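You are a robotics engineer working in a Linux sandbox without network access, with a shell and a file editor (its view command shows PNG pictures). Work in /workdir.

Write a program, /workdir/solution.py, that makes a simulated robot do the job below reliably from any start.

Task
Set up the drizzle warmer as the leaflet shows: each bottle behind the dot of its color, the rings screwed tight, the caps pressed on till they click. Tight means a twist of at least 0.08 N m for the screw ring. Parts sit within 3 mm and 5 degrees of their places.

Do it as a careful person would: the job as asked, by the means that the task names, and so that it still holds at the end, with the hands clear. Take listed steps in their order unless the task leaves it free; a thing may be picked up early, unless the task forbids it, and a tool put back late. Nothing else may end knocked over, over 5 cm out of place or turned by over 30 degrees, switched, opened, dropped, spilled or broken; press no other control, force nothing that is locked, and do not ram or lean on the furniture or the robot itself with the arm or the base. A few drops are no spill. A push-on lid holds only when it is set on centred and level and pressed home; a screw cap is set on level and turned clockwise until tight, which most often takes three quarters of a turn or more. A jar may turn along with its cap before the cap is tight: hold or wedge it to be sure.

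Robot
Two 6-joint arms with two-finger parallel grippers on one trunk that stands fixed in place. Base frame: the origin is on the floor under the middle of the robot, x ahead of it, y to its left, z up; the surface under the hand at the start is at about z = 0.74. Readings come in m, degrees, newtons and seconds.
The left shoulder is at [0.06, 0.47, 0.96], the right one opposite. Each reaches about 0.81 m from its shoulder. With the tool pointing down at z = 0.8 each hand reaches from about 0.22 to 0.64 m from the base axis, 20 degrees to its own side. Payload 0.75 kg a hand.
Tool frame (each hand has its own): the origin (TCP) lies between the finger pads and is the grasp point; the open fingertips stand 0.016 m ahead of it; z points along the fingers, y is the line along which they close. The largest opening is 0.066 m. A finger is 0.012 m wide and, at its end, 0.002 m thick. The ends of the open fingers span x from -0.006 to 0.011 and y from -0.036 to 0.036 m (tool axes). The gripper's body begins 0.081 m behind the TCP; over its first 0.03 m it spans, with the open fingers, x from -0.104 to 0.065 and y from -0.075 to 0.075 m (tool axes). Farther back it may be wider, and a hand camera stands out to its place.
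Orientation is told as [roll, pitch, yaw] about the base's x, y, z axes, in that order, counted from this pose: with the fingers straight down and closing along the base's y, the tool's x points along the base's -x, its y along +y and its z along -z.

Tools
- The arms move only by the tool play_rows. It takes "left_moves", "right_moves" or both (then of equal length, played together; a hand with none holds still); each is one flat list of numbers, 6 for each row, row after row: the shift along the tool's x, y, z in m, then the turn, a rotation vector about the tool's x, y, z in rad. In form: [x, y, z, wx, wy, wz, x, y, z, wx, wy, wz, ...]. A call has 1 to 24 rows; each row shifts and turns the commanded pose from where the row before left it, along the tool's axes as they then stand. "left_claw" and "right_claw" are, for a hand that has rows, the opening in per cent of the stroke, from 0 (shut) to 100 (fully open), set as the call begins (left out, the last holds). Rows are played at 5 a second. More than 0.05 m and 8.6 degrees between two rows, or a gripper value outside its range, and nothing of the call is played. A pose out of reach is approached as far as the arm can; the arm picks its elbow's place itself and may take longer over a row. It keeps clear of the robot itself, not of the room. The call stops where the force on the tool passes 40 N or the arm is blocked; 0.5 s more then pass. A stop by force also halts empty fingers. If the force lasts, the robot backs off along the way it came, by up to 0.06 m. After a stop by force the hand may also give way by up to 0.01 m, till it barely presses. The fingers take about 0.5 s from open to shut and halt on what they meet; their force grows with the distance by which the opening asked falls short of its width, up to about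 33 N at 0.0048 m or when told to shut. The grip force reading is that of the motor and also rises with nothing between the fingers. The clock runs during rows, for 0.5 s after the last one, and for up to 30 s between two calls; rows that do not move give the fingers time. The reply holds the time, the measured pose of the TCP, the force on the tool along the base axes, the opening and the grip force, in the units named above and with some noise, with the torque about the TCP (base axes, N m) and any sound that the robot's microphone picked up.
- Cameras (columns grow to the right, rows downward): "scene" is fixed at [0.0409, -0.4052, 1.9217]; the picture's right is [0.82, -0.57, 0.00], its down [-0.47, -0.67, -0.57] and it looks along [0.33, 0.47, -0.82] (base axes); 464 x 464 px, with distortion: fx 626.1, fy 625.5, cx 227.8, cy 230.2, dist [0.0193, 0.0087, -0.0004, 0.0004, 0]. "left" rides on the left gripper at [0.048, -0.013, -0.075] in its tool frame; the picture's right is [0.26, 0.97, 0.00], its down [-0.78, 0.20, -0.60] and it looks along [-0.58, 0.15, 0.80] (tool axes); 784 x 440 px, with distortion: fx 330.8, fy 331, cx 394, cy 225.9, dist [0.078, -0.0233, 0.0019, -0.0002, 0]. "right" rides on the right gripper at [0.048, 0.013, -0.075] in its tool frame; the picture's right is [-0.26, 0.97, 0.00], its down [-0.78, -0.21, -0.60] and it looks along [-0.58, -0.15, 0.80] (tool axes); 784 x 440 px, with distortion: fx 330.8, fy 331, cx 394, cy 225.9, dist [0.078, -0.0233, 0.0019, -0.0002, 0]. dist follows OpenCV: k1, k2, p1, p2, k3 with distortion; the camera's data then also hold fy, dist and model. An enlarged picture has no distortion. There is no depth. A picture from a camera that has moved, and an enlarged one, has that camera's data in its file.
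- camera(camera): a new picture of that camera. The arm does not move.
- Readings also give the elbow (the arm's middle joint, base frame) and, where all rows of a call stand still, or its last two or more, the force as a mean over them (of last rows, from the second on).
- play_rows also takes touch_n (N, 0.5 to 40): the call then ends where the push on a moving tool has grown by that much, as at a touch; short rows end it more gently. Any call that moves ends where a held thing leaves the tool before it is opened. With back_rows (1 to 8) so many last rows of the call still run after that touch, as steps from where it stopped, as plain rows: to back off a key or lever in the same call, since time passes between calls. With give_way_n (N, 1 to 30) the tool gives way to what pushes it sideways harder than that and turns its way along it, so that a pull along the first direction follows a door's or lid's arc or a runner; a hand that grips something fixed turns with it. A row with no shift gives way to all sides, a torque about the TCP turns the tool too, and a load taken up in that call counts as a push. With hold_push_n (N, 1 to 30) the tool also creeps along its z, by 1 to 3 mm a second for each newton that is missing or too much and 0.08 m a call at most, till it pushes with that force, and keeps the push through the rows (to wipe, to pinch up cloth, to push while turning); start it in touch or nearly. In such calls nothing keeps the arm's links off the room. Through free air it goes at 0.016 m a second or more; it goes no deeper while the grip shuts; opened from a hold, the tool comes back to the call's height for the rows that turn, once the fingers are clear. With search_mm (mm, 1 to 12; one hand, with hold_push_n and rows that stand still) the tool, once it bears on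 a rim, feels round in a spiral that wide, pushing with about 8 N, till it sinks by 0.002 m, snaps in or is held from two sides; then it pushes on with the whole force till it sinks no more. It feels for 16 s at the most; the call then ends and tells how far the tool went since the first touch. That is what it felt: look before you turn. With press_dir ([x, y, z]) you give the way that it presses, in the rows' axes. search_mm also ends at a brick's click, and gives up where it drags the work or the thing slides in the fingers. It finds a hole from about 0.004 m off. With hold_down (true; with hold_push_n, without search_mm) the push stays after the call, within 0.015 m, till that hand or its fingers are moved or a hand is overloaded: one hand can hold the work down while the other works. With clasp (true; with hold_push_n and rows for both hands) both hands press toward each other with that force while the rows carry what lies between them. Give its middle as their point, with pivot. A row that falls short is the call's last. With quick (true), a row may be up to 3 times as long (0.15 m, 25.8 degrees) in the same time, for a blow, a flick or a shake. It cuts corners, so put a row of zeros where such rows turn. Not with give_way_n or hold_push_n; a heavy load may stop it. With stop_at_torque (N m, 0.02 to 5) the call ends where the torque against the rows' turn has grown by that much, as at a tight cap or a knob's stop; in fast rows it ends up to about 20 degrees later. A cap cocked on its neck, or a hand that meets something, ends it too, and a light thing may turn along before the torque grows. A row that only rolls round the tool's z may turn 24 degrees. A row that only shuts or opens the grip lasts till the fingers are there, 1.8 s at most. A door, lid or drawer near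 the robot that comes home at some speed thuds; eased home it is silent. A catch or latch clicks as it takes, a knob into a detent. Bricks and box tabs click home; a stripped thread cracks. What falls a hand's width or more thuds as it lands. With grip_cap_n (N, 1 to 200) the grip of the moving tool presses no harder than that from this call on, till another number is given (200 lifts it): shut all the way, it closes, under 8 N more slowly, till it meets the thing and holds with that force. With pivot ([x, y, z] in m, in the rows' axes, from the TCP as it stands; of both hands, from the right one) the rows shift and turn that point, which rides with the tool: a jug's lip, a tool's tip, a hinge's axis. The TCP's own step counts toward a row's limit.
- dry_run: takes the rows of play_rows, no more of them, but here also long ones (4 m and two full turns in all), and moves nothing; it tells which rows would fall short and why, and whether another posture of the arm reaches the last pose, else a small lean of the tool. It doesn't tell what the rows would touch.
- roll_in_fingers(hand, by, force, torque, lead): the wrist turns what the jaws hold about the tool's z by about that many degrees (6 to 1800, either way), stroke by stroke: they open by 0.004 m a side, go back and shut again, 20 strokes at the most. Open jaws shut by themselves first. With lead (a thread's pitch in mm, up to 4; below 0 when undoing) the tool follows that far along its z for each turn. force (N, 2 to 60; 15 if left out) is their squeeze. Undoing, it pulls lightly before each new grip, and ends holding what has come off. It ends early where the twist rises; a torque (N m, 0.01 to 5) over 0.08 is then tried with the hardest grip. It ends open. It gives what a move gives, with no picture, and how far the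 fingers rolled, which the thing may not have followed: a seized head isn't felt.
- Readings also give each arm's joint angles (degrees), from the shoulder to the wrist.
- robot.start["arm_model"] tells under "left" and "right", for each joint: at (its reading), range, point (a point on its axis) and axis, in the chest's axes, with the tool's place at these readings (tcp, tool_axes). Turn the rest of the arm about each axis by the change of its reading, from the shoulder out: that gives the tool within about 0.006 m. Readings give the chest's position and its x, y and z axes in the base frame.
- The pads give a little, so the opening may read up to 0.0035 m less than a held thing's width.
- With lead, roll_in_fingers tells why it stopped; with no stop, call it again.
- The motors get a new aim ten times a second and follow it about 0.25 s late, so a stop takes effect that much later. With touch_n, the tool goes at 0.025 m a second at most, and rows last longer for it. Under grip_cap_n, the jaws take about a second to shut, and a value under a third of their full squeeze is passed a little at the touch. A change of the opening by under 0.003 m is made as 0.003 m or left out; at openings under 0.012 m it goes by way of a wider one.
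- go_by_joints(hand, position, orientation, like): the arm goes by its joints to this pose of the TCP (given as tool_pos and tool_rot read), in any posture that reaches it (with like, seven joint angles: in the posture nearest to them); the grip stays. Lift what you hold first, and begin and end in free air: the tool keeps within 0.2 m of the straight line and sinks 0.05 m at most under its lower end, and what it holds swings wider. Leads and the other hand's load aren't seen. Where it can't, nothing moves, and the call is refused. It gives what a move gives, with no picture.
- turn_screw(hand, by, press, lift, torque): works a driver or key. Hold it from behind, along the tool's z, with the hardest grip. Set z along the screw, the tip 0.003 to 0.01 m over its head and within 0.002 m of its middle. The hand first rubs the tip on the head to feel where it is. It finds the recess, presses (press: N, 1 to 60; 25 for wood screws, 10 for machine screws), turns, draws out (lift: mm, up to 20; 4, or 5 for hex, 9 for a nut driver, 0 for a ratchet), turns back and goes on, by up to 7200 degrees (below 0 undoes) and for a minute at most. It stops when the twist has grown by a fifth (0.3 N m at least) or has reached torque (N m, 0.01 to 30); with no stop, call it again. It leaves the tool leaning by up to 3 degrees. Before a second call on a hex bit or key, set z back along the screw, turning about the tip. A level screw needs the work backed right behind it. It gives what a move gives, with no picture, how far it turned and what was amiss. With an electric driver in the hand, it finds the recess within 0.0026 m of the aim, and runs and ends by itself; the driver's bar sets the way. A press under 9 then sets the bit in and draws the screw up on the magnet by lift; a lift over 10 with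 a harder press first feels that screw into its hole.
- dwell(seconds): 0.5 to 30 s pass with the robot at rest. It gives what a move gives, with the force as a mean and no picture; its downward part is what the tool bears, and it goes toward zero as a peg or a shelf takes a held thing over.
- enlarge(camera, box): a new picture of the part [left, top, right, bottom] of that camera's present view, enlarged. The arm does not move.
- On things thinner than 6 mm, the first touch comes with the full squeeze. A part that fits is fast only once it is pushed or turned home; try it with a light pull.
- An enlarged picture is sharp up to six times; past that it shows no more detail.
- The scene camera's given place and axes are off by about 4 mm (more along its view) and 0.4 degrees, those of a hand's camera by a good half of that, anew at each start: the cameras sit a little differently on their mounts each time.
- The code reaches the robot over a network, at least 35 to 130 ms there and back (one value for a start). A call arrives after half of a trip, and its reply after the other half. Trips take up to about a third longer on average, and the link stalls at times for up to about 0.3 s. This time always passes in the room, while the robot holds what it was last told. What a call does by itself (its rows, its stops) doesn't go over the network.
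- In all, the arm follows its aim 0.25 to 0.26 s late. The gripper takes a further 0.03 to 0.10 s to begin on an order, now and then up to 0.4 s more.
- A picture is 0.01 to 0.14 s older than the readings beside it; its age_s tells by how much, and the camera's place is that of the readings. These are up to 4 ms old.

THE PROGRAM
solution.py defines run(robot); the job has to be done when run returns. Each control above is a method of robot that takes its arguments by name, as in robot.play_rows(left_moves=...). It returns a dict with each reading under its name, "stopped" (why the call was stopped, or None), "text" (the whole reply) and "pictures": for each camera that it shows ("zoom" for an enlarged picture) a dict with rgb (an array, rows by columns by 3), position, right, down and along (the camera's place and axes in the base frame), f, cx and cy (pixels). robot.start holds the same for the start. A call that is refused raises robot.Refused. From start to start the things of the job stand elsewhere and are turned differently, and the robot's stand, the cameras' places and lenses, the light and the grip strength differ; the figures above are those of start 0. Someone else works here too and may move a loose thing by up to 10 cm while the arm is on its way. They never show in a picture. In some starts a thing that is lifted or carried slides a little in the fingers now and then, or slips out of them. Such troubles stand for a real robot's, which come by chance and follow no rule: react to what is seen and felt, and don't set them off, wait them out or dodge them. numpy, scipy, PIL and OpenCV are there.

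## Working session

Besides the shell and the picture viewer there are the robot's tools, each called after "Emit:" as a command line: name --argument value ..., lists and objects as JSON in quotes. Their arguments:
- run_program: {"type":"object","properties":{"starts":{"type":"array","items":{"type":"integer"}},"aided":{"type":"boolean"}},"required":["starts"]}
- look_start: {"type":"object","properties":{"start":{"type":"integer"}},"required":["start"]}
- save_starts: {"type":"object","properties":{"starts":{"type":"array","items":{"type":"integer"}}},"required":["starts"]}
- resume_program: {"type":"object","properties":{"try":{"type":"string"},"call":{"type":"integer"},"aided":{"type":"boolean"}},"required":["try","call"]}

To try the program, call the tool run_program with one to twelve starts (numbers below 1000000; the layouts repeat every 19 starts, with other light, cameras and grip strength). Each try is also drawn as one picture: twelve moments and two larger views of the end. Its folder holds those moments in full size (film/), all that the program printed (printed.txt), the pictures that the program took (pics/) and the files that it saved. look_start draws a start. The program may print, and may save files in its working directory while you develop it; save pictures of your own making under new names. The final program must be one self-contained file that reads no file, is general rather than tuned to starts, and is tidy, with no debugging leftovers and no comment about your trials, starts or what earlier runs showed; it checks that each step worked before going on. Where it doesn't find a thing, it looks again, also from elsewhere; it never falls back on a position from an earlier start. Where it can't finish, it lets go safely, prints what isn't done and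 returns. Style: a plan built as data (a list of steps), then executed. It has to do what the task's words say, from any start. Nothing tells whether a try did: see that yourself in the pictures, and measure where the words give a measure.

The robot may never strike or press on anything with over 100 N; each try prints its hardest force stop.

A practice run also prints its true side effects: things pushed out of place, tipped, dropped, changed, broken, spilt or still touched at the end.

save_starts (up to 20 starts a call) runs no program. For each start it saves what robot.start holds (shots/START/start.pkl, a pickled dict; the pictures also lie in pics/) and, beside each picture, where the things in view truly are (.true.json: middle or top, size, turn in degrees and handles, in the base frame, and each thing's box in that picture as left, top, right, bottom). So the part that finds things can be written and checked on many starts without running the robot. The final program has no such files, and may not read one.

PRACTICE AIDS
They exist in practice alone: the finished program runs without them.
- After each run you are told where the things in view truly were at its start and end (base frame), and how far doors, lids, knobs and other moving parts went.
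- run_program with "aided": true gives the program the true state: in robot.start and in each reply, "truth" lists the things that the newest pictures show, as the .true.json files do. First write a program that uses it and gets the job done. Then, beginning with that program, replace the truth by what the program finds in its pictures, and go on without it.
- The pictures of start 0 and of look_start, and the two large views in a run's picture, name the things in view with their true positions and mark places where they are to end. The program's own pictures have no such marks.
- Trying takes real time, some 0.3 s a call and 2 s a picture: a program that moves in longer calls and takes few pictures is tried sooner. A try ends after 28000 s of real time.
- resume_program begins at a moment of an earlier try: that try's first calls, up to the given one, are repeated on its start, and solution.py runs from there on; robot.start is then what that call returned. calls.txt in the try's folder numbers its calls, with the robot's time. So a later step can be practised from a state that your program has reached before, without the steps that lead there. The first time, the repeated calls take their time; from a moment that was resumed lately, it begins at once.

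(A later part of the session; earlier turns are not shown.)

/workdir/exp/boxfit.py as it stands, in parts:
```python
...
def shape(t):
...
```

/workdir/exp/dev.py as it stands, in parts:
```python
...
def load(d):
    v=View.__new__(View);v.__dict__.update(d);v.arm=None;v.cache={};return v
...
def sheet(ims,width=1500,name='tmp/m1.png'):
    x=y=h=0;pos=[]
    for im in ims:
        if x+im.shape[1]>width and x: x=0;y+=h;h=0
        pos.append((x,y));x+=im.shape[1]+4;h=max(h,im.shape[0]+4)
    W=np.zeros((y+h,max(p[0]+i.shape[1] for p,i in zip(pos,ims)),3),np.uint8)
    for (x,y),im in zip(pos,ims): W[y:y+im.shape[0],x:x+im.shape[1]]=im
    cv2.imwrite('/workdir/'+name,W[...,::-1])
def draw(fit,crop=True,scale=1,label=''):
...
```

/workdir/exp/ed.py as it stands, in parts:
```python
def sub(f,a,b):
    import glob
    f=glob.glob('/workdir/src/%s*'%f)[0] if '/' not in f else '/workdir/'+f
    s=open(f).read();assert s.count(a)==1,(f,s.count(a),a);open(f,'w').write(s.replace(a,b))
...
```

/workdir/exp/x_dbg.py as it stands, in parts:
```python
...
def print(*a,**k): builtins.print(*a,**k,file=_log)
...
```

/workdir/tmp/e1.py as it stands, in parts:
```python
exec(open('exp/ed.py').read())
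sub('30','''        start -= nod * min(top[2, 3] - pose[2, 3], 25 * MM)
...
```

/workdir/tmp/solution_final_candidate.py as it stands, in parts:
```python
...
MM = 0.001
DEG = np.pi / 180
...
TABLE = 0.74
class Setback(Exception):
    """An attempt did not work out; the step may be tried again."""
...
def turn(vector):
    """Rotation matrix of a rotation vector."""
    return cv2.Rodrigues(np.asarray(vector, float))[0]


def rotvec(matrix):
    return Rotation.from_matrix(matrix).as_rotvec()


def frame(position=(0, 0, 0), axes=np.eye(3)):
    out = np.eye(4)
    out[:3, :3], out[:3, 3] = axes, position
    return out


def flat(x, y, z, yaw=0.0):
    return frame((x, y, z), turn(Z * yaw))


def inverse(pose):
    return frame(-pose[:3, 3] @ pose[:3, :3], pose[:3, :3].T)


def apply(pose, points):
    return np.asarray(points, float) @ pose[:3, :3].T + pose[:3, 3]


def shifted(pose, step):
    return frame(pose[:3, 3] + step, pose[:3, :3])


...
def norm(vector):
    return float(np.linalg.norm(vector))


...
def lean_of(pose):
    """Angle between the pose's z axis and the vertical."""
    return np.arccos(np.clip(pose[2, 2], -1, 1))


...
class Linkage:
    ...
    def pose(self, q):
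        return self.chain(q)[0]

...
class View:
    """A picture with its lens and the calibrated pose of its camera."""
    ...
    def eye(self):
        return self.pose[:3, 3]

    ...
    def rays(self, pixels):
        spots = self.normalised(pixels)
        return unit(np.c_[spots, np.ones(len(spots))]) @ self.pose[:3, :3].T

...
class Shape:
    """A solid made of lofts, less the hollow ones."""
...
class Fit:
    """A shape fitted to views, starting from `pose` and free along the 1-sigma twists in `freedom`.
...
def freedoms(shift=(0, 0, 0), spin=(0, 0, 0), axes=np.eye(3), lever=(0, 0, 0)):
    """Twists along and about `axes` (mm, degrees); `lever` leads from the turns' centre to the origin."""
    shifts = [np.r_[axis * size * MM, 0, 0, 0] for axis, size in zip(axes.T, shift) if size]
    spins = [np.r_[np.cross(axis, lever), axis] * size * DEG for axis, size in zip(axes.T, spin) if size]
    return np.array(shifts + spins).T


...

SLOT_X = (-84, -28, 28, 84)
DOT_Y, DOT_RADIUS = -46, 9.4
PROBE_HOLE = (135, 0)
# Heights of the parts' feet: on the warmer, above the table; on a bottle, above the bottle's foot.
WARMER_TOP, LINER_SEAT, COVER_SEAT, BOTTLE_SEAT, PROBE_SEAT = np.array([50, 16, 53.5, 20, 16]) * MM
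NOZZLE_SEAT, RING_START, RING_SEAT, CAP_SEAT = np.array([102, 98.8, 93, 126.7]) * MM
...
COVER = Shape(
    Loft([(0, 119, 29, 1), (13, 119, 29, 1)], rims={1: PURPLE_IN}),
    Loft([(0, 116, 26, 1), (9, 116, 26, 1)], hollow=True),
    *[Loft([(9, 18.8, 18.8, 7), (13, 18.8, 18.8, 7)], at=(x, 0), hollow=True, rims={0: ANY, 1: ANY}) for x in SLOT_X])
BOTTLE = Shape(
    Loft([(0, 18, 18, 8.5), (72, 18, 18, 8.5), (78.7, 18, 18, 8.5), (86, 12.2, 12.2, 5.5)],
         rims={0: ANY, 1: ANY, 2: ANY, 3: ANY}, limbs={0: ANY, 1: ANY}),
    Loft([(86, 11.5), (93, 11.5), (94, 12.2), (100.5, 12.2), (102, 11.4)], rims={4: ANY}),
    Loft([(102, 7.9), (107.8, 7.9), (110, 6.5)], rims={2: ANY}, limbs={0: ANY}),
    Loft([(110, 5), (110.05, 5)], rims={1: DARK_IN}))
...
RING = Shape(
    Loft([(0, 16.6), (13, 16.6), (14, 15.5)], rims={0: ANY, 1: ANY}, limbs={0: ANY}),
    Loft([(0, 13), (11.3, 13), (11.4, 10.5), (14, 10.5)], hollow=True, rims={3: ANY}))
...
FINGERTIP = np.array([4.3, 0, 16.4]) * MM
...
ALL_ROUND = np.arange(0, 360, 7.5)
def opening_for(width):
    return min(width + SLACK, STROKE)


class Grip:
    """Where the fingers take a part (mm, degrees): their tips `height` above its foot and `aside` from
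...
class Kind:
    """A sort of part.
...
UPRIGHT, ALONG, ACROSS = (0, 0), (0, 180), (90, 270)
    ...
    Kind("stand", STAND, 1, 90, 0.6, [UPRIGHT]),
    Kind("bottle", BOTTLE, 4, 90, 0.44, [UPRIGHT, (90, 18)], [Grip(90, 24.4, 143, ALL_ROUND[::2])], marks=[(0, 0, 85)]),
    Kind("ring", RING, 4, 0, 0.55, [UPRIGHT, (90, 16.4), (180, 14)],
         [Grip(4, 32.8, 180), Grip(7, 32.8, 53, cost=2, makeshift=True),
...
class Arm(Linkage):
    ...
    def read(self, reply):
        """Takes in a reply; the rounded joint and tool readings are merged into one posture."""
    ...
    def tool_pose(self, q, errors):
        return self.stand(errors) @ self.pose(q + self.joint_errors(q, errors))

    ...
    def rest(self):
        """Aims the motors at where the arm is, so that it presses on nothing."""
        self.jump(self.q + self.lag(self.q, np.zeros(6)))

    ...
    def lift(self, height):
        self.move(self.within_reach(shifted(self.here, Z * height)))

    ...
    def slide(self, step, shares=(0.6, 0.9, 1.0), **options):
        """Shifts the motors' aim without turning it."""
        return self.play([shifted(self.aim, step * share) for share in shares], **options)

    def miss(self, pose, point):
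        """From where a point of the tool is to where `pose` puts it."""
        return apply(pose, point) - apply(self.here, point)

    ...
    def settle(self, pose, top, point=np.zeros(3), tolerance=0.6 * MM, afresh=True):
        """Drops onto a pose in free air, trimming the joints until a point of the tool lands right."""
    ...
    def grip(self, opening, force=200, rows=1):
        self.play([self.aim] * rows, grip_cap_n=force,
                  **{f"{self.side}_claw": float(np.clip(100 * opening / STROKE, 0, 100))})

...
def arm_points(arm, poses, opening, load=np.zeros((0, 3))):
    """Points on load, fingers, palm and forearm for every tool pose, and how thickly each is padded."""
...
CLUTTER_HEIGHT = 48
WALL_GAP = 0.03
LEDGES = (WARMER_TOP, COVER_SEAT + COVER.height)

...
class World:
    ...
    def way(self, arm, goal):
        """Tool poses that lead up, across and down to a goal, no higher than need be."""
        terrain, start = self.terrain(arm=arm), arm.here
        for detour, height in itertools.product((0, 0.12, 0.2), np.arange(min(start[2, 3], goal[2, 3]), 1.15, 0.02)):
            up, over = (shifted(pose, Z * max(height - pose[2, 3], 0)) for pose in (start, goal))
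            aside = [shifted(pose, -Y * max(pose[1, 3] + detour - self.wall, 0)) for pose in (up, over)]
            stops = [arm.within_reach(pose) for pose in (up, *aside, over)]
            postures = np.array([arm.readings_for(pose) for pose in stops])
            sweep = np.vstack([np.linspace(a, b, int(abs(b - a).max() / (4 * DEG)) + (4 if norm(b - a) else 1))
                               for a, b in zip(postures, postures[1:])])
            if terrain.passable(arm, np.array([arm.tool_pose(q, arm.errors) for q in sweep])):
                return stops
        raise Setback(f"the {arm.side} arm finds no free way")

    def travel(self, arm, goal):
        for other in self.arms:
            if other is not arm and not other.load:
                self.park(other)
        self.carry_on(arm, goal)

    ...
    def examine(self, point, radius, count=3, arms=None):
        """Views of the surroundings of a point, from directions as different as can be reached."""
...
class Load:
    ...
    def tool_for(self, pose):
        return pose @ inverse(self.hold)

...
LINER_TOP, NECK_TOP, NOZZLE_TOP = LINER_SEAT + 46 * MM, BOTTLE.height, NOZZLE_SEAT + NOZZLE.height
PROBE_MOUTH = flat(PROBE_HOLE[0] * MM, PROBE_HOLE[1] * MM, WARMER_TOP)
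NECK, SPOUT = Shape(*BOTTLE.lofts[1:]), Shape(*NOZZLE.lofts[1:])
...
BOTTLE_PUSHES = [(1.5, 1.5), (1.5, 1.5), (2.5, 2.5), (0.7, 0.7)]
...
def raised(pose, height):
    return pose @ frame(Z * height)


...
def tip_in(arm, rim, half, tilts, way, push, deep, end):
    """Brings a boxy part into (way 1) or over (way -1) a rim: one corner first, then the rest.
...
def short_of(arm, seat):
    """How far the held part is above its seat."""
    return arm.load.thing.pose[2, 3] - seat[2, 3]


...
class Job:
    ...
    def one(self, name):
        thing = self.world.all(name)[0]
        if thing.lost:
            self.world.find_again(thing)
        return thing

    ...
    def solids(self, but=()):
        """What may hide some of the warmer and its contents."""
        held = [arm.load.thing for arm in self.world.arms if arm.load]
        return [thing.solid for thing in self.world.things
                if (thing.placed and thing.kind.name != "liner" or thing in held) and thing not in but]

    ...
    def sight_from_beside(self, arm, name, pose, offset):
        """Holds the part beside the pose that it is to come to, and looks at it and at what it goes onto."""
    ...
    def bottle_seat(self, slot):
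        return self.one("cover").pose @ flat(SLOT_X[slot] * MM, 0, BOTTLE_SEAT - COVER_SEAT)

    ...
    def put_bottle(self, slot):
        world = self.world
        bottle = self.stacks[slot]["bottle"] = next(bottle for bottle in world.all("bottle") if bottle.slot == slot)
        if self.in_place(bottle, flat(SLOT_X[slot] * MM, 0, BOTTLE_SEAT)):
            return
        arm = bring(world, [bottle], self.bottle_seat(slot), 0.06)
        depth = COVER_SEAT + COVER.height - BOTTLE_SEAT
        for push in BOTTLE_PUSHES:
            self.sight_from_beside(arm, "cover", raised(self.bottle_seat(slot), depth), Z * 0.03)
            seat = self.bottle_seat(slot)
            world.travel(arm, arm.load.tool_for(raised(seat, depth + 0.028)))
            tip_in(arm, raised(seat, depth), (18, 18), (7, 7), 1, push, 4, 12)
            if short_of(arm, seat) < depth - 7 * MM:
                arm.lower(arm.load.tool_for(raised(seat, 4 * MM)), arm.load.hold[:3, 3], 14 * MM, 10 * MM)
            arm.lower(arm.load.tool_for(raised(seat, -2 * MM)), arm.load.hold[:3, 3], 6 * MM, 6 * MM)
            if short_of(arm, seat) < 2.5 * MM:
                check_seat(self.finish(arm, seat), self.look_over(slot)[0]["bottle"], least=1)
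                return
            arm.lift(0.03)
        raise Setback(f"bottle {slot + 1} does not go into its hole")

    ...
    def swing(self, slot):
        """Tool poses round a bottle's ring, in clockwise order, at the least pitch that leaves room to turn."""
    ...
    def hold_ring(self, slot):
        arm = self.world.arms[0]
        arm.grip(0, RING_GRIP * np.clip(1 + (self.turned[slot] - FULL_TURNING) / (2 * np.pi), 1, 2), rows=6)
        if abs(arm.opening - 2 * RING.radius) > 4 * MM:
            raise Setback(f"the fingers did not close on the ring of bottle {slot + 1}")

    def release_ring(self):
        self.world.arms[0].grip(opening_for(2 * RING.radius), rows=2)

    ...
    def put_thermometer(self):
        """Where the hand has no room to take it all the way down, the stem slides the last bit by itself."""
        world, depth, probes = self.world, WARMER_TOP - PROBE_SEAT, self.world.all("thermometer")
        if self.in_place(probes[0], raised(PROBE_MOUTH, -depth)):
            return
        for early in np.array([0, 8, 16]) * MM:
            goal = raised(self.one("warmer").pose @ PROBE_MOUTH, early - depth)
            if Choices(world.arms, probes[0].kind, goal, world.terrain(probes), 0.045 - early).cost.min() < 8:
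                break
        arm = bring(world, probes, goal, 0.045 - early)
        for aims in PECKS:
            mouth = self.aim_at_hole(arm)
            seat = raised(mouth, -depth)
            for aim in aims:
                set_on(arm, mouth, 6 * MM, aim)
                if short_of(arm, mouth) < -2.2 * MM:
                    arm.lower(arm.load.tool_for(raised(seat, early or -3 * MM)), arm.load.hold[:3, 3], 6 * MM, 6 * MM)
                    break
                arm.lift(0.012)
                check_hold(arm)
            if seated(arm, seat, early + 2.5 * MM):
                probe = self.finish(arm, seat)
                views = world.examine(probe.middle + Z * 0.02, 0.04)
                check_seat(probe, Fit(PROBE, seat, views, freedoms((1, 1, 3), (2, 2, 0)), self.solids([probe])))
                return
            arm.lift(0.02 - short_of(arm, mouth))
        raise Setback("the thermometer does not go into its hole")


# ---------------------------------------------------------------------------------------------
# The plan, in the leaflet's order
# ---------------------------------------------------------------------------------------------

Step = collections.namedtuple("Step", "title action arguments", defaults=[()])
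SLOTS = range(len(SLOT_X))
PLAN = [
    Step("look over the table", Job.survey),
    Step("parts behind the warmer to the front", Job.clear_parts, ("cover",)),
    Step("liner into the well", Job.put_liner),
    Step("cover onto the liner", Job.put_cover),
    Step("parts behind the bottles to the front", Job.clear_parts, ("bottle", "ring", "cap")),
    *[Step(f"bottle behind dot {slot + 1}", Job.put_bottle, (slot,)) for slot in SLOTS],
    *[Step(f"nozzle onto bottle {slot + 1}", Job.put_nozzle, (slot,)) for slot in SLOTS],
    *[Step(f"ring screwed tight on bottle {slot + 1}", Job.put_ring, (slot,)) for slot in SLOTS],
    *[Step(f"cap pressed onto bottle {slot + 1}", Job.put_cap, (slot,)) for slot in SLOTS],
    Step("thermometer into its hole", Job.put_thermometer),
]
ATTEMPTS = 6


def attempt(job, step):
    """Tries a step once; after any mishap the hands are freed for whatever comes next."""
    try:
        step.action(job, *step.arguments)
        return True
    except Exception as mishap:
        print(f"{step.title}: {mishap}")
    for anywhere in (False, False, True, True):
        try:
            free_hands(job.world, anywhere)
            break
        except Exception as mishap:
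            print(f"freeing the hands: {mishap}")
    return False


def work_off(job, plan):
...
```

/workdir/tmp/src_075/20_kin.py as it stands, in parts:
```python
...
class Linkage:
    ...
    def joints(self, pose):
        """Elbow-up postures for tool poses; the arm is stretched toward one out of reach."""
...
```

View /workdir/runs/079_start572/pics/2039_zoom.png

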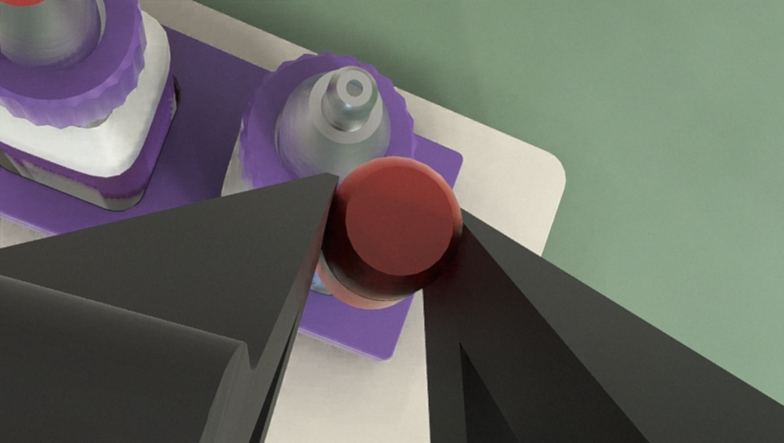

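```bash
cd /workdir && cat > exp/t_572b.py <<'EOF'
exec(open('/workdir/exp/dev.py').read())
import json
def view(run,name):
    d=json.load(open(f'{run}/pics/{name}.json'));v=View.__new__(View)
    v.rgb=np.ascontiguousarray(cv2.imread(f'{run}/pics/{name}.png')[...,::-1]);v.size=np.array(v.rgb.shape[1::-1]);v.focal=np.array([d['f'],d.get('fy',d['f'])]);v.centre=np.array([d['cx'],d['cy']]);v.bend=np.array(d.get('dist',np.zeros(5)),float)
    v.arm=None;v.cache={};v.opening=.066;v.pose=frame(d['position'],np.array([d[k] for k in('right','down','along')]).T);v.tool=frame((5,5,5));return v
v=view('runs/079_start572','2039_zoom');ims=[]
def at(px,z):
    r=v.rays([px])[0];return v.eye+r*(z-v.eye[2])/r[2]
z=TABLE+BOTTLE_SEAT+RING_SEAT
for px in((328,140),(55,15)):
    p=at(px,z+.014);f=Fit(RING,flat(p[0],p[1],z),[v],freedoms((3,3,.1)));print(f.pose[:3,3]/MM,f.support);ims+=draw(f,False)
sheet(ims,1600)
EOF
python exp/t_572b.py; ls runs | grep -E '^07[0-7]' | tr '\n' ' '; grep -h '^==' runs/075_start401/log.txt | cut -c1-70 | tail -16
```

```text
[ 605.34   83.27  853.00] 0.43971983504066975
[ 619.90  137.42  853.00] 0.5199734517236783
070_start142 071_start135 072_start135 073_start154 074_start173 074_start192 074_start211 074_start230 074_start249 074_start268 074_start287 074_start306 075_start399 075_start400 075_start401 075_start402 075_start403 075_start404 075_start405 075_start406 075_start407 075_start412 075_start413 075_start414 076_start115 076_start124 076_start132 076_start34 076_start399 076_start402 076_start413 076_start414 077_start132 077_start399 077_start401 077_start414 == 6 bottle behind dot 2 call 218 t 261 cpu 51 mem 288
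== 7 bottle behind dot 3 call 264 t 308 cpu 52 mem 292
== 8 bottle behind dot 4 call 308 t 354 cpu 53 mem 305
== 9 nozzle onto bottle 1 call 349 t 397 cpu 53 mem 296
== 10 nozzle onto bottle 2 call 457 t 492 cpu 56 mem 296
== 11 nozzle onto bottle 3 call 498 t 536 cpu 58 mem 255
== 12 nozzle onto bottle 4 call 578 t 621 cpu 62 mem 234
== 13 ring screwed tight on bottle 1 call 673 t 719 cpu 65 mem 234
== 14 ring screwed tight on bottle 2 call 826 t 978 cpu 68 mem 237
== 15 ring screwed tight on bottle 3 call 992 t 1255 cpu 71 mem 243
== 16 ring screwed tight on bottle 4 call 1256 t 1645 cpu 77 mem 235
== 17 cap pressed onto bottle 1 call 1539 t 2071 cpu 82 mem 245
== 18 cap pressed onto bottle 2 call 1614 t 2148 cpu 83 mem 225
== 19 cap pressed onto bottle 3 call 1693 t 2226 cpu 84 mem 247
== 20 cap pressed onto bottle 4 call 1803 t 2332 cpu 86 mem 261
== 21 thermometer into its hole call 1877 t 2410 cpu 89 mem 261
```

```bash
cd /workdir && ls runs/079_start572/pics | grep png | sort -n | tail -12 | tr '\n' ' '; cat src/20_kin.py | sed -n 1,76p; cat > exp/t_572c.py <<'EOF'
exec(open('/workdir/exp/dev.py').read())
import json
class R: start=pickle.load(open('/workdir/shots/2/start.pkl','rb'))
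a=Arm(R,'left')
def tool(name):
    d=json.load(open(f'runs/079_start572/pics/{name}.json'));return frame(d['position'],turn(rotvec(np.array([d[k] for k in('right','down','along')]).T)))@inverse(a.mount)
T0=tool('2039_zoom');T1=tool(sys.argv[1])
T0=shifted(T0,np.array([.605,.088,.893+.042])-apply(T0,FINGERTIP))
q0,q1=a.joints(T0),a.joints(T1);print(q0/DEG,q1/DEG,T1[:3,3])
caps=np.array([(.643,.253),(.631,.198),(.618,.144),(.604,.09)])
for s in np.linspace(0,.6,31):
    T=a.pose(q0+(q1-q0)*s);p,pad=arm_points(a,T[None],.036);p=p[0]
    g=[np.hypot(np.maximum(np.linalg.norm(p[:,:2]-c,axis=1)-.007,0),np.maximum(p[:,2]-.906,0))-pad for c in caps]
    print('%.2f'%s,apply(T,FINGERTIP)/MM,' '.join('%3.0f(%d)'%(x.min()/MM,x.argmin()) for x in g))
EOF
```

```text
1989_zoom.png 2006_zoom.png 2022_zoom.png 2039_zoom.png 2066_zoom.png 2084_left.png 2086_zoom.png 2088_zoom.png 2109_zoom.png 2118_zoom.png 2123_zoom.png 2127_zoom.png # ---------------------------------------------------------------------------------------------
# Arm kinematics
# ---------------------------------------------------------------------------------------------

UPPER_ARM = np.array([0.05955, 0.0, 0.3])
FOREARM = 0.3
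HAND = 0.1997
FULL_SPAN = 0.6
JOINT_LOW = np.array([-170, -95, 28, -165, 8, -170]) * DEG
JOINT_HIGH = np.array([170, 69, 170, 165, 122, 170]) * DEG
SHOULDER_STOP = 67.5 * DEG
LUMPED_MASSES = (1.0, 0.8, 0.9)


class Linkage:
    """Joints: azimuth, shoulder, elbow, forearm roll, wrist pitch, tool spin."""

    def __init__(self, shoulder):
        self.shoulder = np.asarray(shoulder, float)

    def chain(self, q):
        """Tool pose, and the axis and a point of every joint."""
        base = turn(Z * q[0])
        elbow = self.shoulder + base @ turn(Y * q[1]) @ UPPER_ARM
        forearm = base @ turn(Y * (q[1] + q[2]))
        wrist = elbow + forearm[:, 2] * FOREARM
        rolled = forearm @ turn(Z * q[3])
        tool = rolled @ turn(Y * q[4]) @ turn(Z * q[5])
        axes = np.array([Z, base[:, 1], base[:, 1], forearm[:, 2], rolled[:, 1], tool[:, 2]])
        points = np.array([self.shoulder, self.shoulder, elbow, wrist, wrist, wrist])
        return frame(wrist + tool[:, 2] * HAND, tool), axes, points

    def pose(self, q):
        return self.chain(q)[0]

    def jacobian(self, q):
        tool, axes, points = self.chain(q)
        return np.vstack([np.cross(axes, tool[:3, 3] - points).T, axes.T])

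    def gravity(self, q):
        """Rough torque of the arm's own weight on every joint."""
        tool, axes, points = self.chain(q)
        places = (points[2], points[3], points[3] + tool[:3, 2] * HAND / 2)
        torque = np.zeros(6)
        for mass, place, joints in zip(LUMPED_MASSES, places, (2, 3, 6)):
            torque[:joints] -= 9.8 * mass * np.cross(axes, place - points)[:joints, 2]
        return torque

    def wrist(self, pose):
        return pose[..., :3, 3] - HAND * pose[..., :3, 2]

    def elbow(self, q):
        return self.shoulder + Rotation.from_euler("ZY", q[..., :2]).apply(UPPER_ARM)

    def joints(self, pose):
        """Elbow-up postures for tool poses; the arm is stretched toward one out of reach."""
        x, y, z = (self.wrist(pose) - self.shoulder).T
        upper, bend = norm(UPPER_ARM), np.arctan2(UPPER_ARM[0], UPPER_ARM[2])
        span = np.clip(np.sqrt(x * x + y * y + z * z), 0.02, upper + FOREARM - 1e-6)
        azimuth = np.arctan2(y, x)
        shoulder = (np.arctan2(np.hypot(x, y), z) - bend
                    - np.arccos((upper ** 2 + span ** 2 - FOREARM ** 2) / (2 * upper * span)))
        elbow = np.arccos((span ** 2 - upper ** 2 - FOREARM ** 2) / (2 * upper * FOREARM)) + bend
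        forearm = Rotation.from_euler("ZY", np.stack([azimuth, shoulder + elbow], -1))
        wrist = forearm.inv().as_matrix() @ pose[..., :3, :3]
        return np.stack([azimuth, shoulder, elbow, np.arctan2(wrist[..., 1, 2], wrist[..., 0, 2]),
                         np.arccos(np.clip(wrist[..., 2, 2], -1, 1)),
                         np.arctan2(wrist[..., 2, 1], -wrist[..., 2, 0])], -1)

    def within_reach(self, pose):
        """The pose, drawn in toward the shoulder if it is too far out."""
        reach = self.wrist(pose) - self.shoulder
        excess = norm(reach[:2]) - np.sqrt(max(FULL_SPAN ** 2 - reach[2] ** 2, 0))
        return shifted(pose, -unit(reach * [1, 1, 0]) * max(excess, 0))
```

```bash
cd /workdir && python exp/t_572c.py 2066_zoom
```

```text
[-41.45  42.80  54.55  25.30  51.57 132.94] [   5.74    7.22  149.60  148.90   10.36   20.65] [ 0.38  0.52  0.81]
0.00 [ 605.00   88.00  935.00] 142(228)  90(115)  40(97)  27(96)
0.02 [ 612.16  103.61  934.20] 127(133)  74(105)  29(97)  25(0)
0.04 [ 618.74  119.12  933.56] 112(123)  59(97)  24(97)  25(1)
0.06 [ 624.75  134.48  933.07]  97(115)  44(97)  24(96)  32(17)
0.08 [ 630.20  149.68  932.69]  81(105)  32(97)  25(0)  41(33)
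0.10 [ 635.10  164.69  932.40]  67(97)  24(97)  24(1)  50(41)
0.12 [ 639.48  179.48  932.18]  53(97)  23(96)  27(17)  58(57)
0.14 [ 643.32  194.04  932.01]  40(97)  24(96)  33(33)  67(65)
0.16 [ 646.66  208.34  931.86]  29(97)  23(0)  39(41)  67(208)
0.18 [ 649.50  222.36  931.72]  23(97)  24(9)  46(57)  69(208)
0.20 [ 651.85  236.09  931.54]  23(96)  26(25)  54(65)  72(208)
0.22 [ 653.72  249.53  931.33]  24(96)  30(33)  59(208)  78(208)
0.24 [ 655.12  262.65  931.04]  21(0)  35(49)  58(208)  85(208)
0.26 [ 656.06  275.45  930.67]  21(1)  41(57)  60(208)  93(208)
0.28 [ 656.55  287.92  930.18]  22(17)  48(65)  64(208) 101(208)
0.30 [ 656.60  300.07  929.57]  24(33)  55(65)  69(208) 111(208)
0.32 [ 656.21  311.87  928.81]  29(41)  55(208)  76(208) 120(208)
0.34 [ 655.39  323.34  927.89]  34(49)  56(208)  84(208) 130(208)
0.36 [ 654.15  334.47  926.79]  41(57)  59(208)  92(208) 139(208)
0.38 [ 652.48  345.26  925.50]  49(57)  65(208) 101(208) 149(208)
0.40 [ 650.39  355.71  924.01]  56(65)  71(208) 110(208) 158(208)
0.42 [ 647.89  365.82  922.30]  62(208)  78(208) 119(208) 168(208)
0.44 [ 644.97  375.61  920.36]  65(208)  86(208) 128(208) 177(209)
0.46 [ 641.64  385.06  918.20]  69(226)  95(208) 137(208) 186(209)
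0.48 [ 637.89  394.18  915.80]  74(226) 104(208) 146(208) 195(209)
0.50 [ 633.72  402.98  913.17]  80(226) 112(208) 156(208) 204(209)
0.52 [ 629.13  411.46  910.29]  87(226) 121(226) 165(208) 213(209)
0.54 [ 624.12  419.63  907.17]  95(226) 130(226) 174(208) 222(209)
0.56 [ 618.68  427.48  903.82] 102(244) 139(226) 183(226) 231(209)
0.58 [ 612.82  435.03  900.23] 110(244) 147(226) 192(226) 239(209)
0.60 [ 606.52  442.27  896.41] 118(244) 156(244) 200(226) 248(209)
```

```bash
cd /workdir && cat src/26_shape.py; sed -n '/^class Thing/,/^class Grid/p;/^def on_table/,/^def [b-z]/p' src/46_find.py | head -90
```

```text
# ---------------------------------------------------------------------------------------------
# Shapes, and fitting their outlines to pictures
# ---------------------------------------------------------------------------------------------

# How the colour changes across an edge, going outward; ANY takes every change.
ANY, LIGHT_IN, DARK_IN, PURPLE_IN = range(4)
CUES = unit(np.array([[0, 0, 0], [-1, -1, -1], [1, 1, 1], [-1, 2, -1.0]])).astype(np.float32)
BINS = 16
AROUND = (np.arange(97) + 0.5) * 2 * np.pi / 96
MARCH = np.cumsum(0.6 * MM * 1.13 ** np.arange(28))


class Loft:
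    """A stack of circles (z, radius) or rounded boxes (z, half x, half y, radius), given in mm.

    `rims` and `limbs` name the levels and the side bands whose edges show, each with its cue.
    """

    def __init__(self, levels, at=(0, 0), hollow=False, rims=None, limbs=None):
        rows = [row if len(row) == 4 else (row[0], row[1], row[1], row[1]) for row in levels]
        self.levels, self.at = np.array(rows, float) * MM, np.array([*at, 0.0]) * MM
        self.hollow, self.rims, self.limbs = hollow, rims or {}, limbs or {}

    def rim(self, level, angles):
        """Points of a level whose outward directions have these angles."""
        z, half_x, half_y, radius = self.levels[level]
        out = np.c_[np.cos(angles), np.sin(angles), np.zeros(len(angles))]
        return self.at + np.sign(out) * [half_x - radius, half_y - radius, 0] + out * radius + Z * z, out

    def surface(self, spacing):
        """Points all over the side walls."""
        z = self.levels[:, 0]
        heights = np.unique(np.r_[z, np.arange(z[0], z[-1], 2 * spacing)])
        rims = np.array([self.evenly(level, spacing, self.levels[:, 1:3].max(0).sum() * 4)[0] for level in range(len(z))])
        return np.array([[np.interp(heights, z, column) for column in line.T] for line in rims.transpose(1, 0, 2)]
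                        ).transpose(0, 2, 1).reshape(-1, 3)

    def evenly(self, level, spacing, length=None):
        """Evenly spaced points round a level, and their outward directions."""
        points, out = self.rim(level, AROUND)
        way = np.r_[0, np.cumsum(np.linalg.norm(np.diff(points, axis=0), axis=1))]
        stops = np.linspace(0, way[-1], max(12, int((length or way[-1]) / spacing)), endpoint=False)
        points, out = (np.stack([np.interp(stops, way, c) for c in a.T], 1) for a in (points, out))
        return points, unit(out)

    def contains(self, points, slack):
        """Whether points lie more than `slack` inside the side walls."""
        local, z = points - self.at, self.levels[:, 0]
        half_x, half_y, radius = (np.interp(local[..., 2], z, self.levels[:, k]) for k in (1, 2, 3))
        dx, dy = abs(local[..., 0]) - half_x + radius, abs(local[..., 1]) - half_y + radius
        gap = np.hypot(np.maximum(dx, 0), np.maximum(dy, 0)) + np.minimum(np.maximum(dx, dy), 0) - radius
        return (gap < -slack) & (local[..., 2] > z[0] + slack) & (local[..., 2] < z[-1] - slack)

    def edges(self, eye, spacing):
        """Samples of the edges seen from `eye`, as (points, tangents, outward directions, cue)."""
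        for level, cue in self.rims.items():
            points, out = self.evenly(level, spacing)
            yield points, np.cross(Z, out), out, cue
        for band, cue in self.limbs.items():
            (low, out), (high, _) = self.rim(band, AROUND), self.rim(band + 1, AROUND)
            facing = (np.cross(np.cross(Z, out), high - low) * (eye - low)).sum(1)
            for k in np.nonzero(facing[:-1] * facing[1:] < 0)[0]:
                share = facing[k] / (facing[k] - facing[k + 1])
                angle = AROUND[k:k + 1] + share * (AROUND[1] - AROUND[0])
                (start, normal), (end, _) = self.rim(band, angle), self.rim(band + 1, angle)
                yield (*line_samples(start[0], end[0], normal[0], spacing), cue)


def line_samples(start, end, outward, spacing):
    count = max(2, int(norm(end - start) / spacing))
    points = start + (np.arange(count)[:, None] + 0.5) / count * (end - start)
    return points, np.tile(unit(end - start), (count, 1)), np.tile(outward, (count, 1))


class Shape:
    """A solid made of lofts, less the hollow ones."""

    def __init__(self, *lofts):
        self.lofts = lofts
        solid = [loft for loft in lofts if not loft.hollow]
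        self.height = max(loft.levels[:, 0].max() for loft in solid)
        self.half = np.max([loft.levels[:, 1:3].max(0) + abs(loft.at[:2]) for loft in solid], axis=0)
        self.radius = max(norm(self.half - solid[0].levels[0, 3]) + solid[0].levels[0, 3], self.half.max())
        self.long = self.radius > 0.1
        self.surface = np.vstack([loft.surface(2.5 * MM) for loft in solid])

    def contains(self, points, slack=0.15 * MM):
        inside = np.any([loft.contains(points, slack) for loft in self.lofts if not loft.hollow], axis=0)
        for loft in self.lofts:
            if loft.hollow:
                inside &= ~loft.contains(points, -slack)
        return inside

    def hides(self, points, eye, slack=0.15 * MM):
        """Whether the solid stands between points and the eye (both in its own frame)."""
        ways = unit(eye - points)
        reach = norm([self.radius, self.height / 2])
        first = np.maximum(((Z * self.height / 2 - points) * ways).sum(1) - reach, 0)
        steps = np.r_[MARCH, np.linspace(0, 2 * reach, 30)[1:]]
        return self.contains(points[:, None] + ways[:, None] * (first[:, None] + steps)[..., None], slack).any(1)

    def edges(self, eye, spacing):
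        return [edge for loft in self.lofts for edge in loft.edges(eye, spacing)]


class Outline:
    """The samples of a posed shape's edges that one view shows."""

    def __init__(self, shape, pose, view, others=(), pixels=6.0):
        eye = apply(inverse(pose), view.eye)
        edges = shape.edges(eye, max(pixels / view.scale(pose[:3, 3]), shape.radius / 45))
        points, tangents, outward = (np.vstack([edge[k] for edge in edges]) for k in range(3))
        cues = np.concatenate([np.full(len(edge[0]), edge[3]) for edge in edges])
        facing = ~shape.hides(points, eye)
        points = apply(pose, points)
        spots = view.project(points)
        along = unit(view.project(points + 1e-4 * tangents @ pose[:3, :3].T) - spots)
        normals = np.c_[-along[:, 1], along[:, 0]]
        out = ((view.project(points + 1e-4 * outward @ pose[:3, :3].T) - spots) * normals).sum(1)
        shown = facing & view.shows(points, 4)
        if shape is not FINGERTIPS:
            shown &= ~view.behind_fingers(points)
        for other, place in others:
            if shown.any():
                shown[shown] = ~other.hides(apply(inverse(place), points[shown]),
                                            apply(inverse(place), view.eye), -0.7 * MM)
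        self.view, self.share = view, shown.sum() / max(facing.sum(), 1)
        self.points, self.spots, self.cues = points[shown], spots[shown], cues[shown]
        self.normals = (normals * np.where(out < 0, -1, 1)[:, None])[shown]
        self.crosswise = shape.long & (abs(outward[shown, 0]) > 0.9)

    def slopes(self, origin, freedom):
        """Pixel motion of every sample for each column of `freedom` (twists about `origin`)."""
        moves = freedom[:3].T[:, None] + np.cross(freedom[3:].T[:, None], self.points - origin)
        return (self.view.project(self.points + 0.01 * moves) - self.spots).transpose(1, 2, 0) / 0.01

    def nearest_edges(self, reach=4):
        """Distance along each normal to the best edge near the sample, and that edge's clearness."""
        steps = np.arange(-reach - 3, reach + 3.1, 0.5)
        along = self.normals[:, ::-1] * [-1, 1]
        grid = (self.spots[:, None] + steps[:, None] * self.normals[:, None]).astype(np.float32)
        colours = self.view.rgb.astype(np.float32)
        lines = np.mean([cv2.remap(colours, grid + (k * along[:, None]).astype(np.float32), None,
                                   cv2.INTER_LINEAR, borderMode=cv2.BORDER_REPLICATE)
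                         for k in (-2, -1, 0, 1, 2)], axis=0)
        change = 2 * ndimage.gaussian_filter1d(lines, 1.6, axis=1, order=1) / (lines.mean(1, keepdims=True) + 20)
        strength = np.where((self.cues == ANY)[:, None], np.linalg.norm(change, axis=2),
                            np.einsum("nkc,nc->nk", change, CUES[self.cues]))
        before, here, after = strength[:, :-2], strength[:, 1:-1], strength[:, 2:]
        peaks = np.where((here >= before) & (here > after), clearness(here, self.view), 0)
        best = (peaks * np.exp(-0.5 * (steps[1:-1] / (0.6 * reach)) ** 2)).argmax(1)
        a, b, c, clear = (values[np.arange(len(best)), best] for values in (before, here, after, peaks))
        return steps[1:-1][best] + 0.25 * np.clip((c - a) / np.maximum(2 * b - a - c, 1e-6), -1, 1), clear


def clearness(strength, view):
    """Maps an edge's contrast per pixel to 0..1."""
    power = np.maximum(strength, 0) ** 2
    return power / (power + view.faint ** 2)


@functools.lru_cache(12)
def edge_directions(view, cue, shrink):
    """For every direction, how clearly an edge of this cue lies at each pixel."""
    small = cv2.resize(view.rgb, None, fx=1 / shrink, fy=1 / shrink, interpolation=cv2.INTER_AREA)
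    smooth = np.log(cv2.GaussianBlur(small.astype(np.float32), (0, 0), 0.9) + 20)
    dx, dy = (cv2.Sobel(smooth, cv2.CV_32F, i, 1 - i, scale=0.125) for i in (1, 0))
    if cue == ANY:
        xx, xy, yy = (dx * dx).sum(2), (dx * dy).sum(2), (dy * dy).sum(2)
        size, angle = np.sqrt(xx + yy), 0.5 * np.arctan2(2 * xy, xx - yy)
    else:
        size, angle = cv2.cartToPolar(dx @ CUES[cue], dy @ CUES[cue])
    clear = 255 * clearness(size, view) * (0.4 + 0.6 * size / (cv2.dilate(size, np.ones((3, 3))) + 1e-6))
    agree = (np.cos(angle - k * np.float32(2 * np.pi / BINS)) for k in range(BINS))
    return np.array([(clear * np.square(np.square(a * a * (a > 0) if cue else a * a))).astype(np.uint8) for a in agree])


def edge_maps(view, cue, shrink, slack):
    """Like edge_directions, for edges within `slack` of each pixel."""
    maps, box = edge_directions(view, cue, shrink), (2 * slack + 1,) * 2
    return np.array([cv2.blur(cv2.dilate(m, np.ones(box)), box) for m in maps]) if slack else maps


def search(outlines, origin, freedom):
    """Coarse to fine: the mix of the freedoms that lays most samples on edges."""
    random = np.random.default_rng(0)
    outlines = [o for o in outlines if len(o.points)]
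    slopes = [o.slopes(origin, freedom) for o in outlines]
    sway = np.sqrt(np.vstack([(s ** 2).sum(1) for s in slopes]).mean(0))
    trials = 1.3 * random.normal(size=(3000, len(sway)))
    blur = max(norm(sway) / 7, 1.0)
    for _ in range(5):
        score, count = -0.006 * (trials ** 2).sum(1), sum(min(len(o.points), 160) for o in outlines)
        for outline, slope in zip(outlines, slopes):
            some = np.linspace(0, len(slope) - 1, min(len(slope), 160)).astype(int)
            shrink = 2 if outline.view.focal[0] > 600 or blur > 3 else 1
            bins = np.round(np.arctan2(*outline.normals[some].T[::-1]) * BINS / (2 * np.pi)).astype(int) % BINS
            spots = (outline.spots[some, :, None] + slope[some] @ trials.T + 0.5) / shrink
            for cue in set(outline.cues[some]):
                maps = edge_maps(outline.view, cue, shrink, int(blur / shrink))
                own = outline.cues[some] == cue
                u, v = (np.clip(spots[own, k], 0, maps.shape[2 - k] - 1).astype(int) for k in (0, 1))
                score += maps[bins[own, None], v, u].sum(0) / (255.0 * count)
        best = trials[np.argsort(-score)[:60]]
        jitter = np.minimum(0.8 * blur / np.maximum(sway, 1e-6), 0.4)
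        trials = np.vstack([best, np.repeat(best, 24, 0) + jitter * random.normal(size=(1440, len(sway)))])
        blur = max(blur * 0.55, 0.7)
    return best[0]


class Fit:
    """A shape fitted to views, starting from `pose` and free along the 1-sigma twists in `freedom`.

    `support` is the share of the shown outline that lies on edges; a long shape's ends have to agree too.
    `share` tells how much of the outline shows.
    """

    def __init__(self, shape, pose, views, freedom, others=(), coarse=True):
        self.pose, self.support, self.share = pose, 0.0, 0.0
        origin, state = pose[:3, 3], np.zeros(freedom.shape[1])
        for reach in ([None] if coarse else []) + [4, 3, 2, 2]:
            self.outlines = [o for o in (Outline(shape, self.pose, v, others) for v in views) if len(o.points)]
            if sum(len(o.points) for o in self.outlines) < 12:
                self.support = 0.0
                return
            if reach is None:
                state = search(self.outlines, origin, freedom)
            else:
                state = self.refined(state, freedom, reach)
            self.pose = nudged(pose, freedom @ state)
        self.share = max(o.share for o in self.outlines)

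    def refined(self, state, freedom, reach):
        slope = np.vstack([np.einsum("nak,na->nk", o.slopes(self.pose[:3, 3], freedom), o.normals)
                           for o in self.outlines])
        gap, clear = np.hstack([o.nearest_edges(reach) for o in self.outlines])
        near = np.concatenate([np.full(len(o.points), np.hypot(0.7, 0.1 * MM * o.view.scale(self.pose[:3, 3])))
                               for o in self.outlines])
        change = np.zeros(len(state))
        for _ in range(4):
            agree = clear / (1 + ((gap - slope @ change) / near) ** 2) ** 2
            weight = agree / near ** 2 * min(1, 60 / len(gap))
            normal = slope.T @ (slope * weight[:, None]) + np.eye(len(state))
            change = np.linalg.solve(normal, slope.T @ (weight * gap) - state)
        match = clear / (1 + ((gap - slope @ change) / (1.5 * near)) ** 4)
        crosswise = match[np.concatenate([o.crosswise for o in self.outlines])]
        self.support = float(min(match.mean(), 2 * crosswise.mean() if len(crosswise) > 5 else 1))
        return state + change


def freedoms(shift=(0, 0, 0), spin=(0, 0, 0), axes=np.eye(3), lever=(0, 0, 0)):
    """Twists along and about `axes` (mm, degrees); `lever` leads from the turns' centre to the origin."""
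    shifts = [np.r_[axis * size * MM, 0, 0, 0] for axis, size in zip(axes.T, shift) if size]
    spins = [np.r_[np.cross(axis, lever), axis] * size * DEG for axis, size in zip(axes.T, spin) if size]
    return np.array(shifts + spins).T


class Thing:
    """A part of the kit.

    `support` tells how well its outline was seen, `slot` which dot it belongs to, `seat` where it is being put.
    """

    def __init__(self, kind, pose, support=1.0):
        self.kind, self.pose, self.support = kind, pose, support
        self.slot, self.seat, self.placed, self.lost = None, None, False, False

    @property
    def points(self):
        return apply(self.pose, self.kind.shape.surface)

    @property
    def middle(self):
        return apply(self.pose, Z * self.kind.shape.height / 2)

    @property
    def solid(self):
        return LINER_HULL if self.kind.shape is LINER else self.kind.shape, self.pose

    @property
    def at_rest(self):
        """Whether it lies flat on the table."""
        return any(abs(self.pose[2, 2] - rest[2, 2]) < 0.03 and abs(self.pose[2, 3] - TABLE - rest[2, 3]) < 3 * MM
                   for rest in self.kind.rests)

    def shown_by(self, fit):
        """Whether a fit shows the thing; a weak one counts only right where the thing is expected."""
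        return fit.support > self.kind.sure * (SEEN if norm((fit.pose - self.pose)[:3, 3]) < 3.5 * MM else 0.85)

    def covers(self, points, margin=0.0):
        """Whether points lie over the thing's bounding box, grown by a margin."""
        shape, offset = self.kind.shape, (np.asarray(points) - self.middle) * [1, 1, 0]
        if lean_of(self.pose) % np.pi < 20 * DEG and not self.kind.period:
            return np.linalg.norm(offset, axis=-1) < shape.radius + margin
        return np.all(abs(offset @ self.pose[:3, :3]) < np.r_[shape.half, shape.height / 2] + margin, axis=-1)


def best_views(views, point, count, steep=0.0):
    """The views that show a point largest and most steeply."""
    def worth(view):
        shown = view.shows(point, 10) and not view.behind_fingers(point[None])[0]
        rise = unit(view.eye - point)[2]
        return shown * (rise > steep) * min(view.scale(point), 3000) * rise ** 2
    return [view for view in sorted(views, key=worth, reverse=True)[:count] if worth(view) > 0]


def on_table(thing, shift):
def on_table(thing, shift):
    """Freedoms of a thing that rests on the table, `shift` mm from where it is thought to be."""
    """Freedoms of a thing that rests on the table, `shift` mm from where it is thought to be."""
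    shape, standing = thing.kind.shape, abs(thing.pose[2, 2]) > 0.9
    shape, standing = thing.kind.shape, abs(thing.pose[2, 2]) > 0.9
    spin = 0 if standing and not thing.kind.period else 0.08 * shift / max(shape.radius, shape.height / 2)
    spin = 0 if standing and not thing.kind.period else 0.08 * shift / max(shape.radius, shape.height / 2)
    return freedoms((shift, shift, 0.3), (0, 0, spin), lever=-thing.pose[:3, 2] * shape.height / 2)
    return freedoms((shift, shift, 0.3), (0, 0, spin), lever=-thing.pose[:3, 2] * shape.height / 2)




def anyhow(thing, shift):
def anyhow(thing, shift):
    """Freedoms of a thing that may lie in any way, `shift` mm from where it is thought to be."""
    """Freedoms of a thing that may lie in any way, `shift` mm from where it is thought to be."""
    shape, axes = thing.kind.shape, thing.pose[:3, :3]
    shape, axes = thing.kind.shape, thing.pose[:3, :3]
    levers = np.hypot([shape.half[1], shape.half[0], shape.half[0]], shape.height / 4)
    levers = np.hypot([shape.half[1], shape.half[0], shape.half[0]], shape.height / 4)
    spins = shift * MM / DEG / levers * [1, 1, bool(thing.kind.period)]
    spins = shift * MM / DEG / levers * [1, 1, bool(thing.kind.period)]
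    return freedoms([shift] * 3, spins, axes, -axes[:, 2] * shape.height * (1 if shape.long else 0.5))
    return freedoms([shift] * 3, spins, axes, -axes[:, 2] * shape.height * (1 if shape.long else 0.5))




def righted(thing, views):
def righted(thing, views):
    """A thing's pose; for a cap whose dark mouth shows at the wrong end, that pose turned end for end."""
    if thing.kind.name != "cap":
        return thing.pose
    votes, circle = 0.0, np.c_[np.cos(AROUND), np.sin(AROUND), np.zeros(len(AROUND))][::6]
    for view, (level, way) in itertools.product(views, ((0, -1), (CAP.height, 1))):
        end = apply(thing.pose, Z * level)
        facing = way * unit(view.eye - end) @ thing.pose[:3, 2]
        if facing > 0.35 and view.shows(end, 10) and not view.behind_fingers(end[None])[0]:
            inner, outer = (np.median(view.colours_at(apply(thing.pose, Z * level + circle * radius)).mean(1))
```

```bash
cd /workdir && cat exp/ed.py; cp -r src tmp/src_079; python - <<'EOF'
exec(open('exp/ed.py').read())
sub('27','''    Kind("bottle", BOTTLE, 4, 90, 0.44, [UPRIGHT, (90, 18)], [Grip(90, 24.4, 143, ALL_ROUND[::2])], marks=[(0, 0, 85)]),''',
'''    Kind("bottle", BOTTLE, 4, 90, 0.44, [UPRIGHT, (90, 18)],
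         [Grip(90, 24.4, 90, ALL_ROUND[::2]), Grip(45, 36, 143, ALONG + ACROSS, makeshift=True)], marks=[(0, 0, 85)]),''')
sub('26','''    def rim(self, level, angles):''','''    def raised(self, height):
        loft = copy.copy(self)
        loft.levels = self.levels + [height, 0, 0, 0]
        return loft

    def rim(self, level, angles):''')
sub('60','''WALL_GAP = 0.03
''','''WALL_GAP, MOST_DIP = 0.03, 0.04
''')
sub('60','''        """Tool poses that lead up, across and down to a goal, no higher than need be."""
        terrain, start = self.terrain(arm=arm), arm.here
        for detour, height in itertools.product((0, 0.12, 0.2), np.arange(min(start[2, 3], goal[2, 3]), 1.15, 0.02)):''',
'''        """Tool poses that lead up, across and down to a goal; on a long way they leave the soft arm room to dip."""
        terrain, start = self.terrain(arm=arm), arm.here
        dips = min(norm((goal - start)[:2, 3]) / 4, MOST_DIP), 0
        for dip, detour, height in itertools.product(dips, (0, 0.12, 0.2), np.arange(min(start[2, 3], goal[2, 3]), 1.15, 0.02)):''')
sub('60','''np.array([arm.tool_pose(q, arm.errors) for q in sweep])''','''np.array([shifted(arm.tool_pose(q, arm.errors), -Z * dip) for q in sweep])''')
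sub('70','''        raise Setback("the thermometer does not go into its hole")
''','''        raise Setback("the thermometer does not go into its hole")

    # -- the finished row

    def sight_bottle(self, slot, views):
        """The pose of a bottle with all that is on it; it may lean in its hole."""
        parts, bottle = self.stacks[slot].values(), self.stacks[slot]["bottle"]
        whole = Shape(*[loft.raised((part.pose - bottle.pose)[2, 3])
                        for part in parts for loft in part.kind.shape.lofts if not loft.hollow])
        freedom = freedoms((1.5, 1.5, 1), (4, 4, 1), lever=-Z * HOLE_LEVEL)
        fit = Fit(whole, bottle.pose, views, freedom, self.solids(parts) + [self.one("warmer").solid])
        if fit.support < bottle.kind.sure:
            self.one("warmer").lost = True
            raise Setback(f"bottle {slot + 1} is not where it was")
        return fit.pose

    def draw_upright(self, slot, pose):
        """Takes a leaning bottle by its ring and draws that over the middle of the hole."""
        arm, poses = self.world.arms[0], self.swing(slot)
        grasp = shifted(poses[len(poses) // 2], (raised(pose, RING_SEAT) - raised(self.stacks[slot]["bottle"].pose, RING_START))[:3, 3])
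        arm.grip(opening_for(2 * RING.radius))
        self.world.travel(arm, shifted(grasp, Z * 0.07))
        arm.settle(grasp, shifted(grasp, Z * 0.02), FINGERTIP, 0.8 * MM)
        arm.rest()
        self.hold_ring(slot)
        goal = shifted(grasp, -pose[:3, 2] * [1, 1, 0] * (RING_SEAT + RING.height - HOLE_LEVEL))
        for _ in range(6):
            if norm(arm.miss(goal, FINGERTIP)[:2]) > 0.6 * MM:
                arm.slide(0.7 * arm.miss(goal, FINGERTIP))
        arm.rest()
        self.release_ring()
        arm.lift(0.065)

    def right_bottles(self):
        """Looks over the row, and sets right any bottle that has come to lean."""
        world = self.world
        for _ in range(3):
            views = world.examine(apply(self.one("warmer").pose, Z * (BOTTLE_SEAT + RING_SEAT)), 0.1, 3, world.arms[:1])
            poses = [self.sight_bottle(slot, views) for slot in SLOTS]
            leaning = [slot for slot in SLOTS if lean_of(poses[slot]) > MOST_LEAN]
            if not leaning:
                return
            for slot in leaning:
                self.draw_upright(slot, poses[slot])
        raise Setback("a bottle may still lean in its hole")
''')
sub('70','''PROBE_MOUTH = flat(''','''HOLE_LEVEL, MOST_LEAN = COVER_SEAT + COVER.height - BOTTLE_SEAT, 2.5 * DEG
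PROBE_MOUTH = flat(''')
sub('70','''        depth = COVER_SEAT + COVER.height - BOTTLE_SEAT
        for push in BOTTLE_PUSHES:
            self.sight_from_beside(arm, "cover", raised(self.bottle_seat(slot), depth), Z * 0.03)
            seat = self.bottle_seat(slot)
            world.travel(arm, arm.load.tool_for(raised(seat, depth + 0.028)))
            tip_in(arm, raised(seat, depth), (18, 18), (7, 7), 1, push, 4, 12)
            if short_of(arm, seat) < depth - 7 * MM:''','''        for push in BOTTLE_PUSHES:
            self.sight_from_beside(arm, "cover", raised(self.bottle_seat(slot), HOLE_LEVEL), Z * 0.03)
            seat = self.bottle_seat(slot)
            world.travel(arm, arm.load.tool_for(raised(seat, HOLE_LEVEL + 0.028)))
            tip_in(arm, raised(seat, HOLE_LEVEL), (18, 18), (7, 7), 1, push, 4, 12)
            if short_of(arm, seat) < HOLE_LEVEL - 7 * MM:''')
sub('90','''SLOTS = range(len(SLOT_X))
''','')
sub('27','''SLOT_X = (-84, -28, 28, 84)
''','''SLOT_X = (-84, -28, 28, 84)
SLOTS = range(len(SLOT_X))
''')
sub('90','''    Step("thermometer into its hole", Job.put_thermometer),
''','''    Step("thermometer into its hole", Job.put_thermometer),
    Step("see that all bottles stand upright", Job.right_bottles),
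''')
EOF
grep -h "slipped\|slid " runs/07[4-7]_*/log.txt runs/06*/log.txt 2>/dev/null | sed 's/.*: the/the/' | sort | uniq -c; grep -B3 -h "slipped out" runs/075_*/log.txt | cut -c1-140 | head -50
```

```text
def sub(f,a,b):
    import glob
    f=glob.glob('/workdir/src/%s*'%f)[0] if '/' not in f else '/workdir/'+f
    s=open(f).read();assert s.count(a)==1,(f,s.count(a),a);open(f,'w').write(s.replace(a,b))
def cut(f,a,b,new):
    """replace from the start of a up to (not including) b"""
    import glob
    f=glob.glob('/workdir/src/%s*'%f)[0] if '/' not in f else '/workdir/'+f
    s=open(f).read();assert s.count(a)==1,(f,s.count(a),a);i=s.index(a);j=s.index(b,i+1) if b else len(s);open(f,'w').write(s[:i]+new+s[j:])
     15 the bottle slid down between the fingers
      2 the bottle slipped out of the fingers
      2 the liner slipped out of the fingers
```

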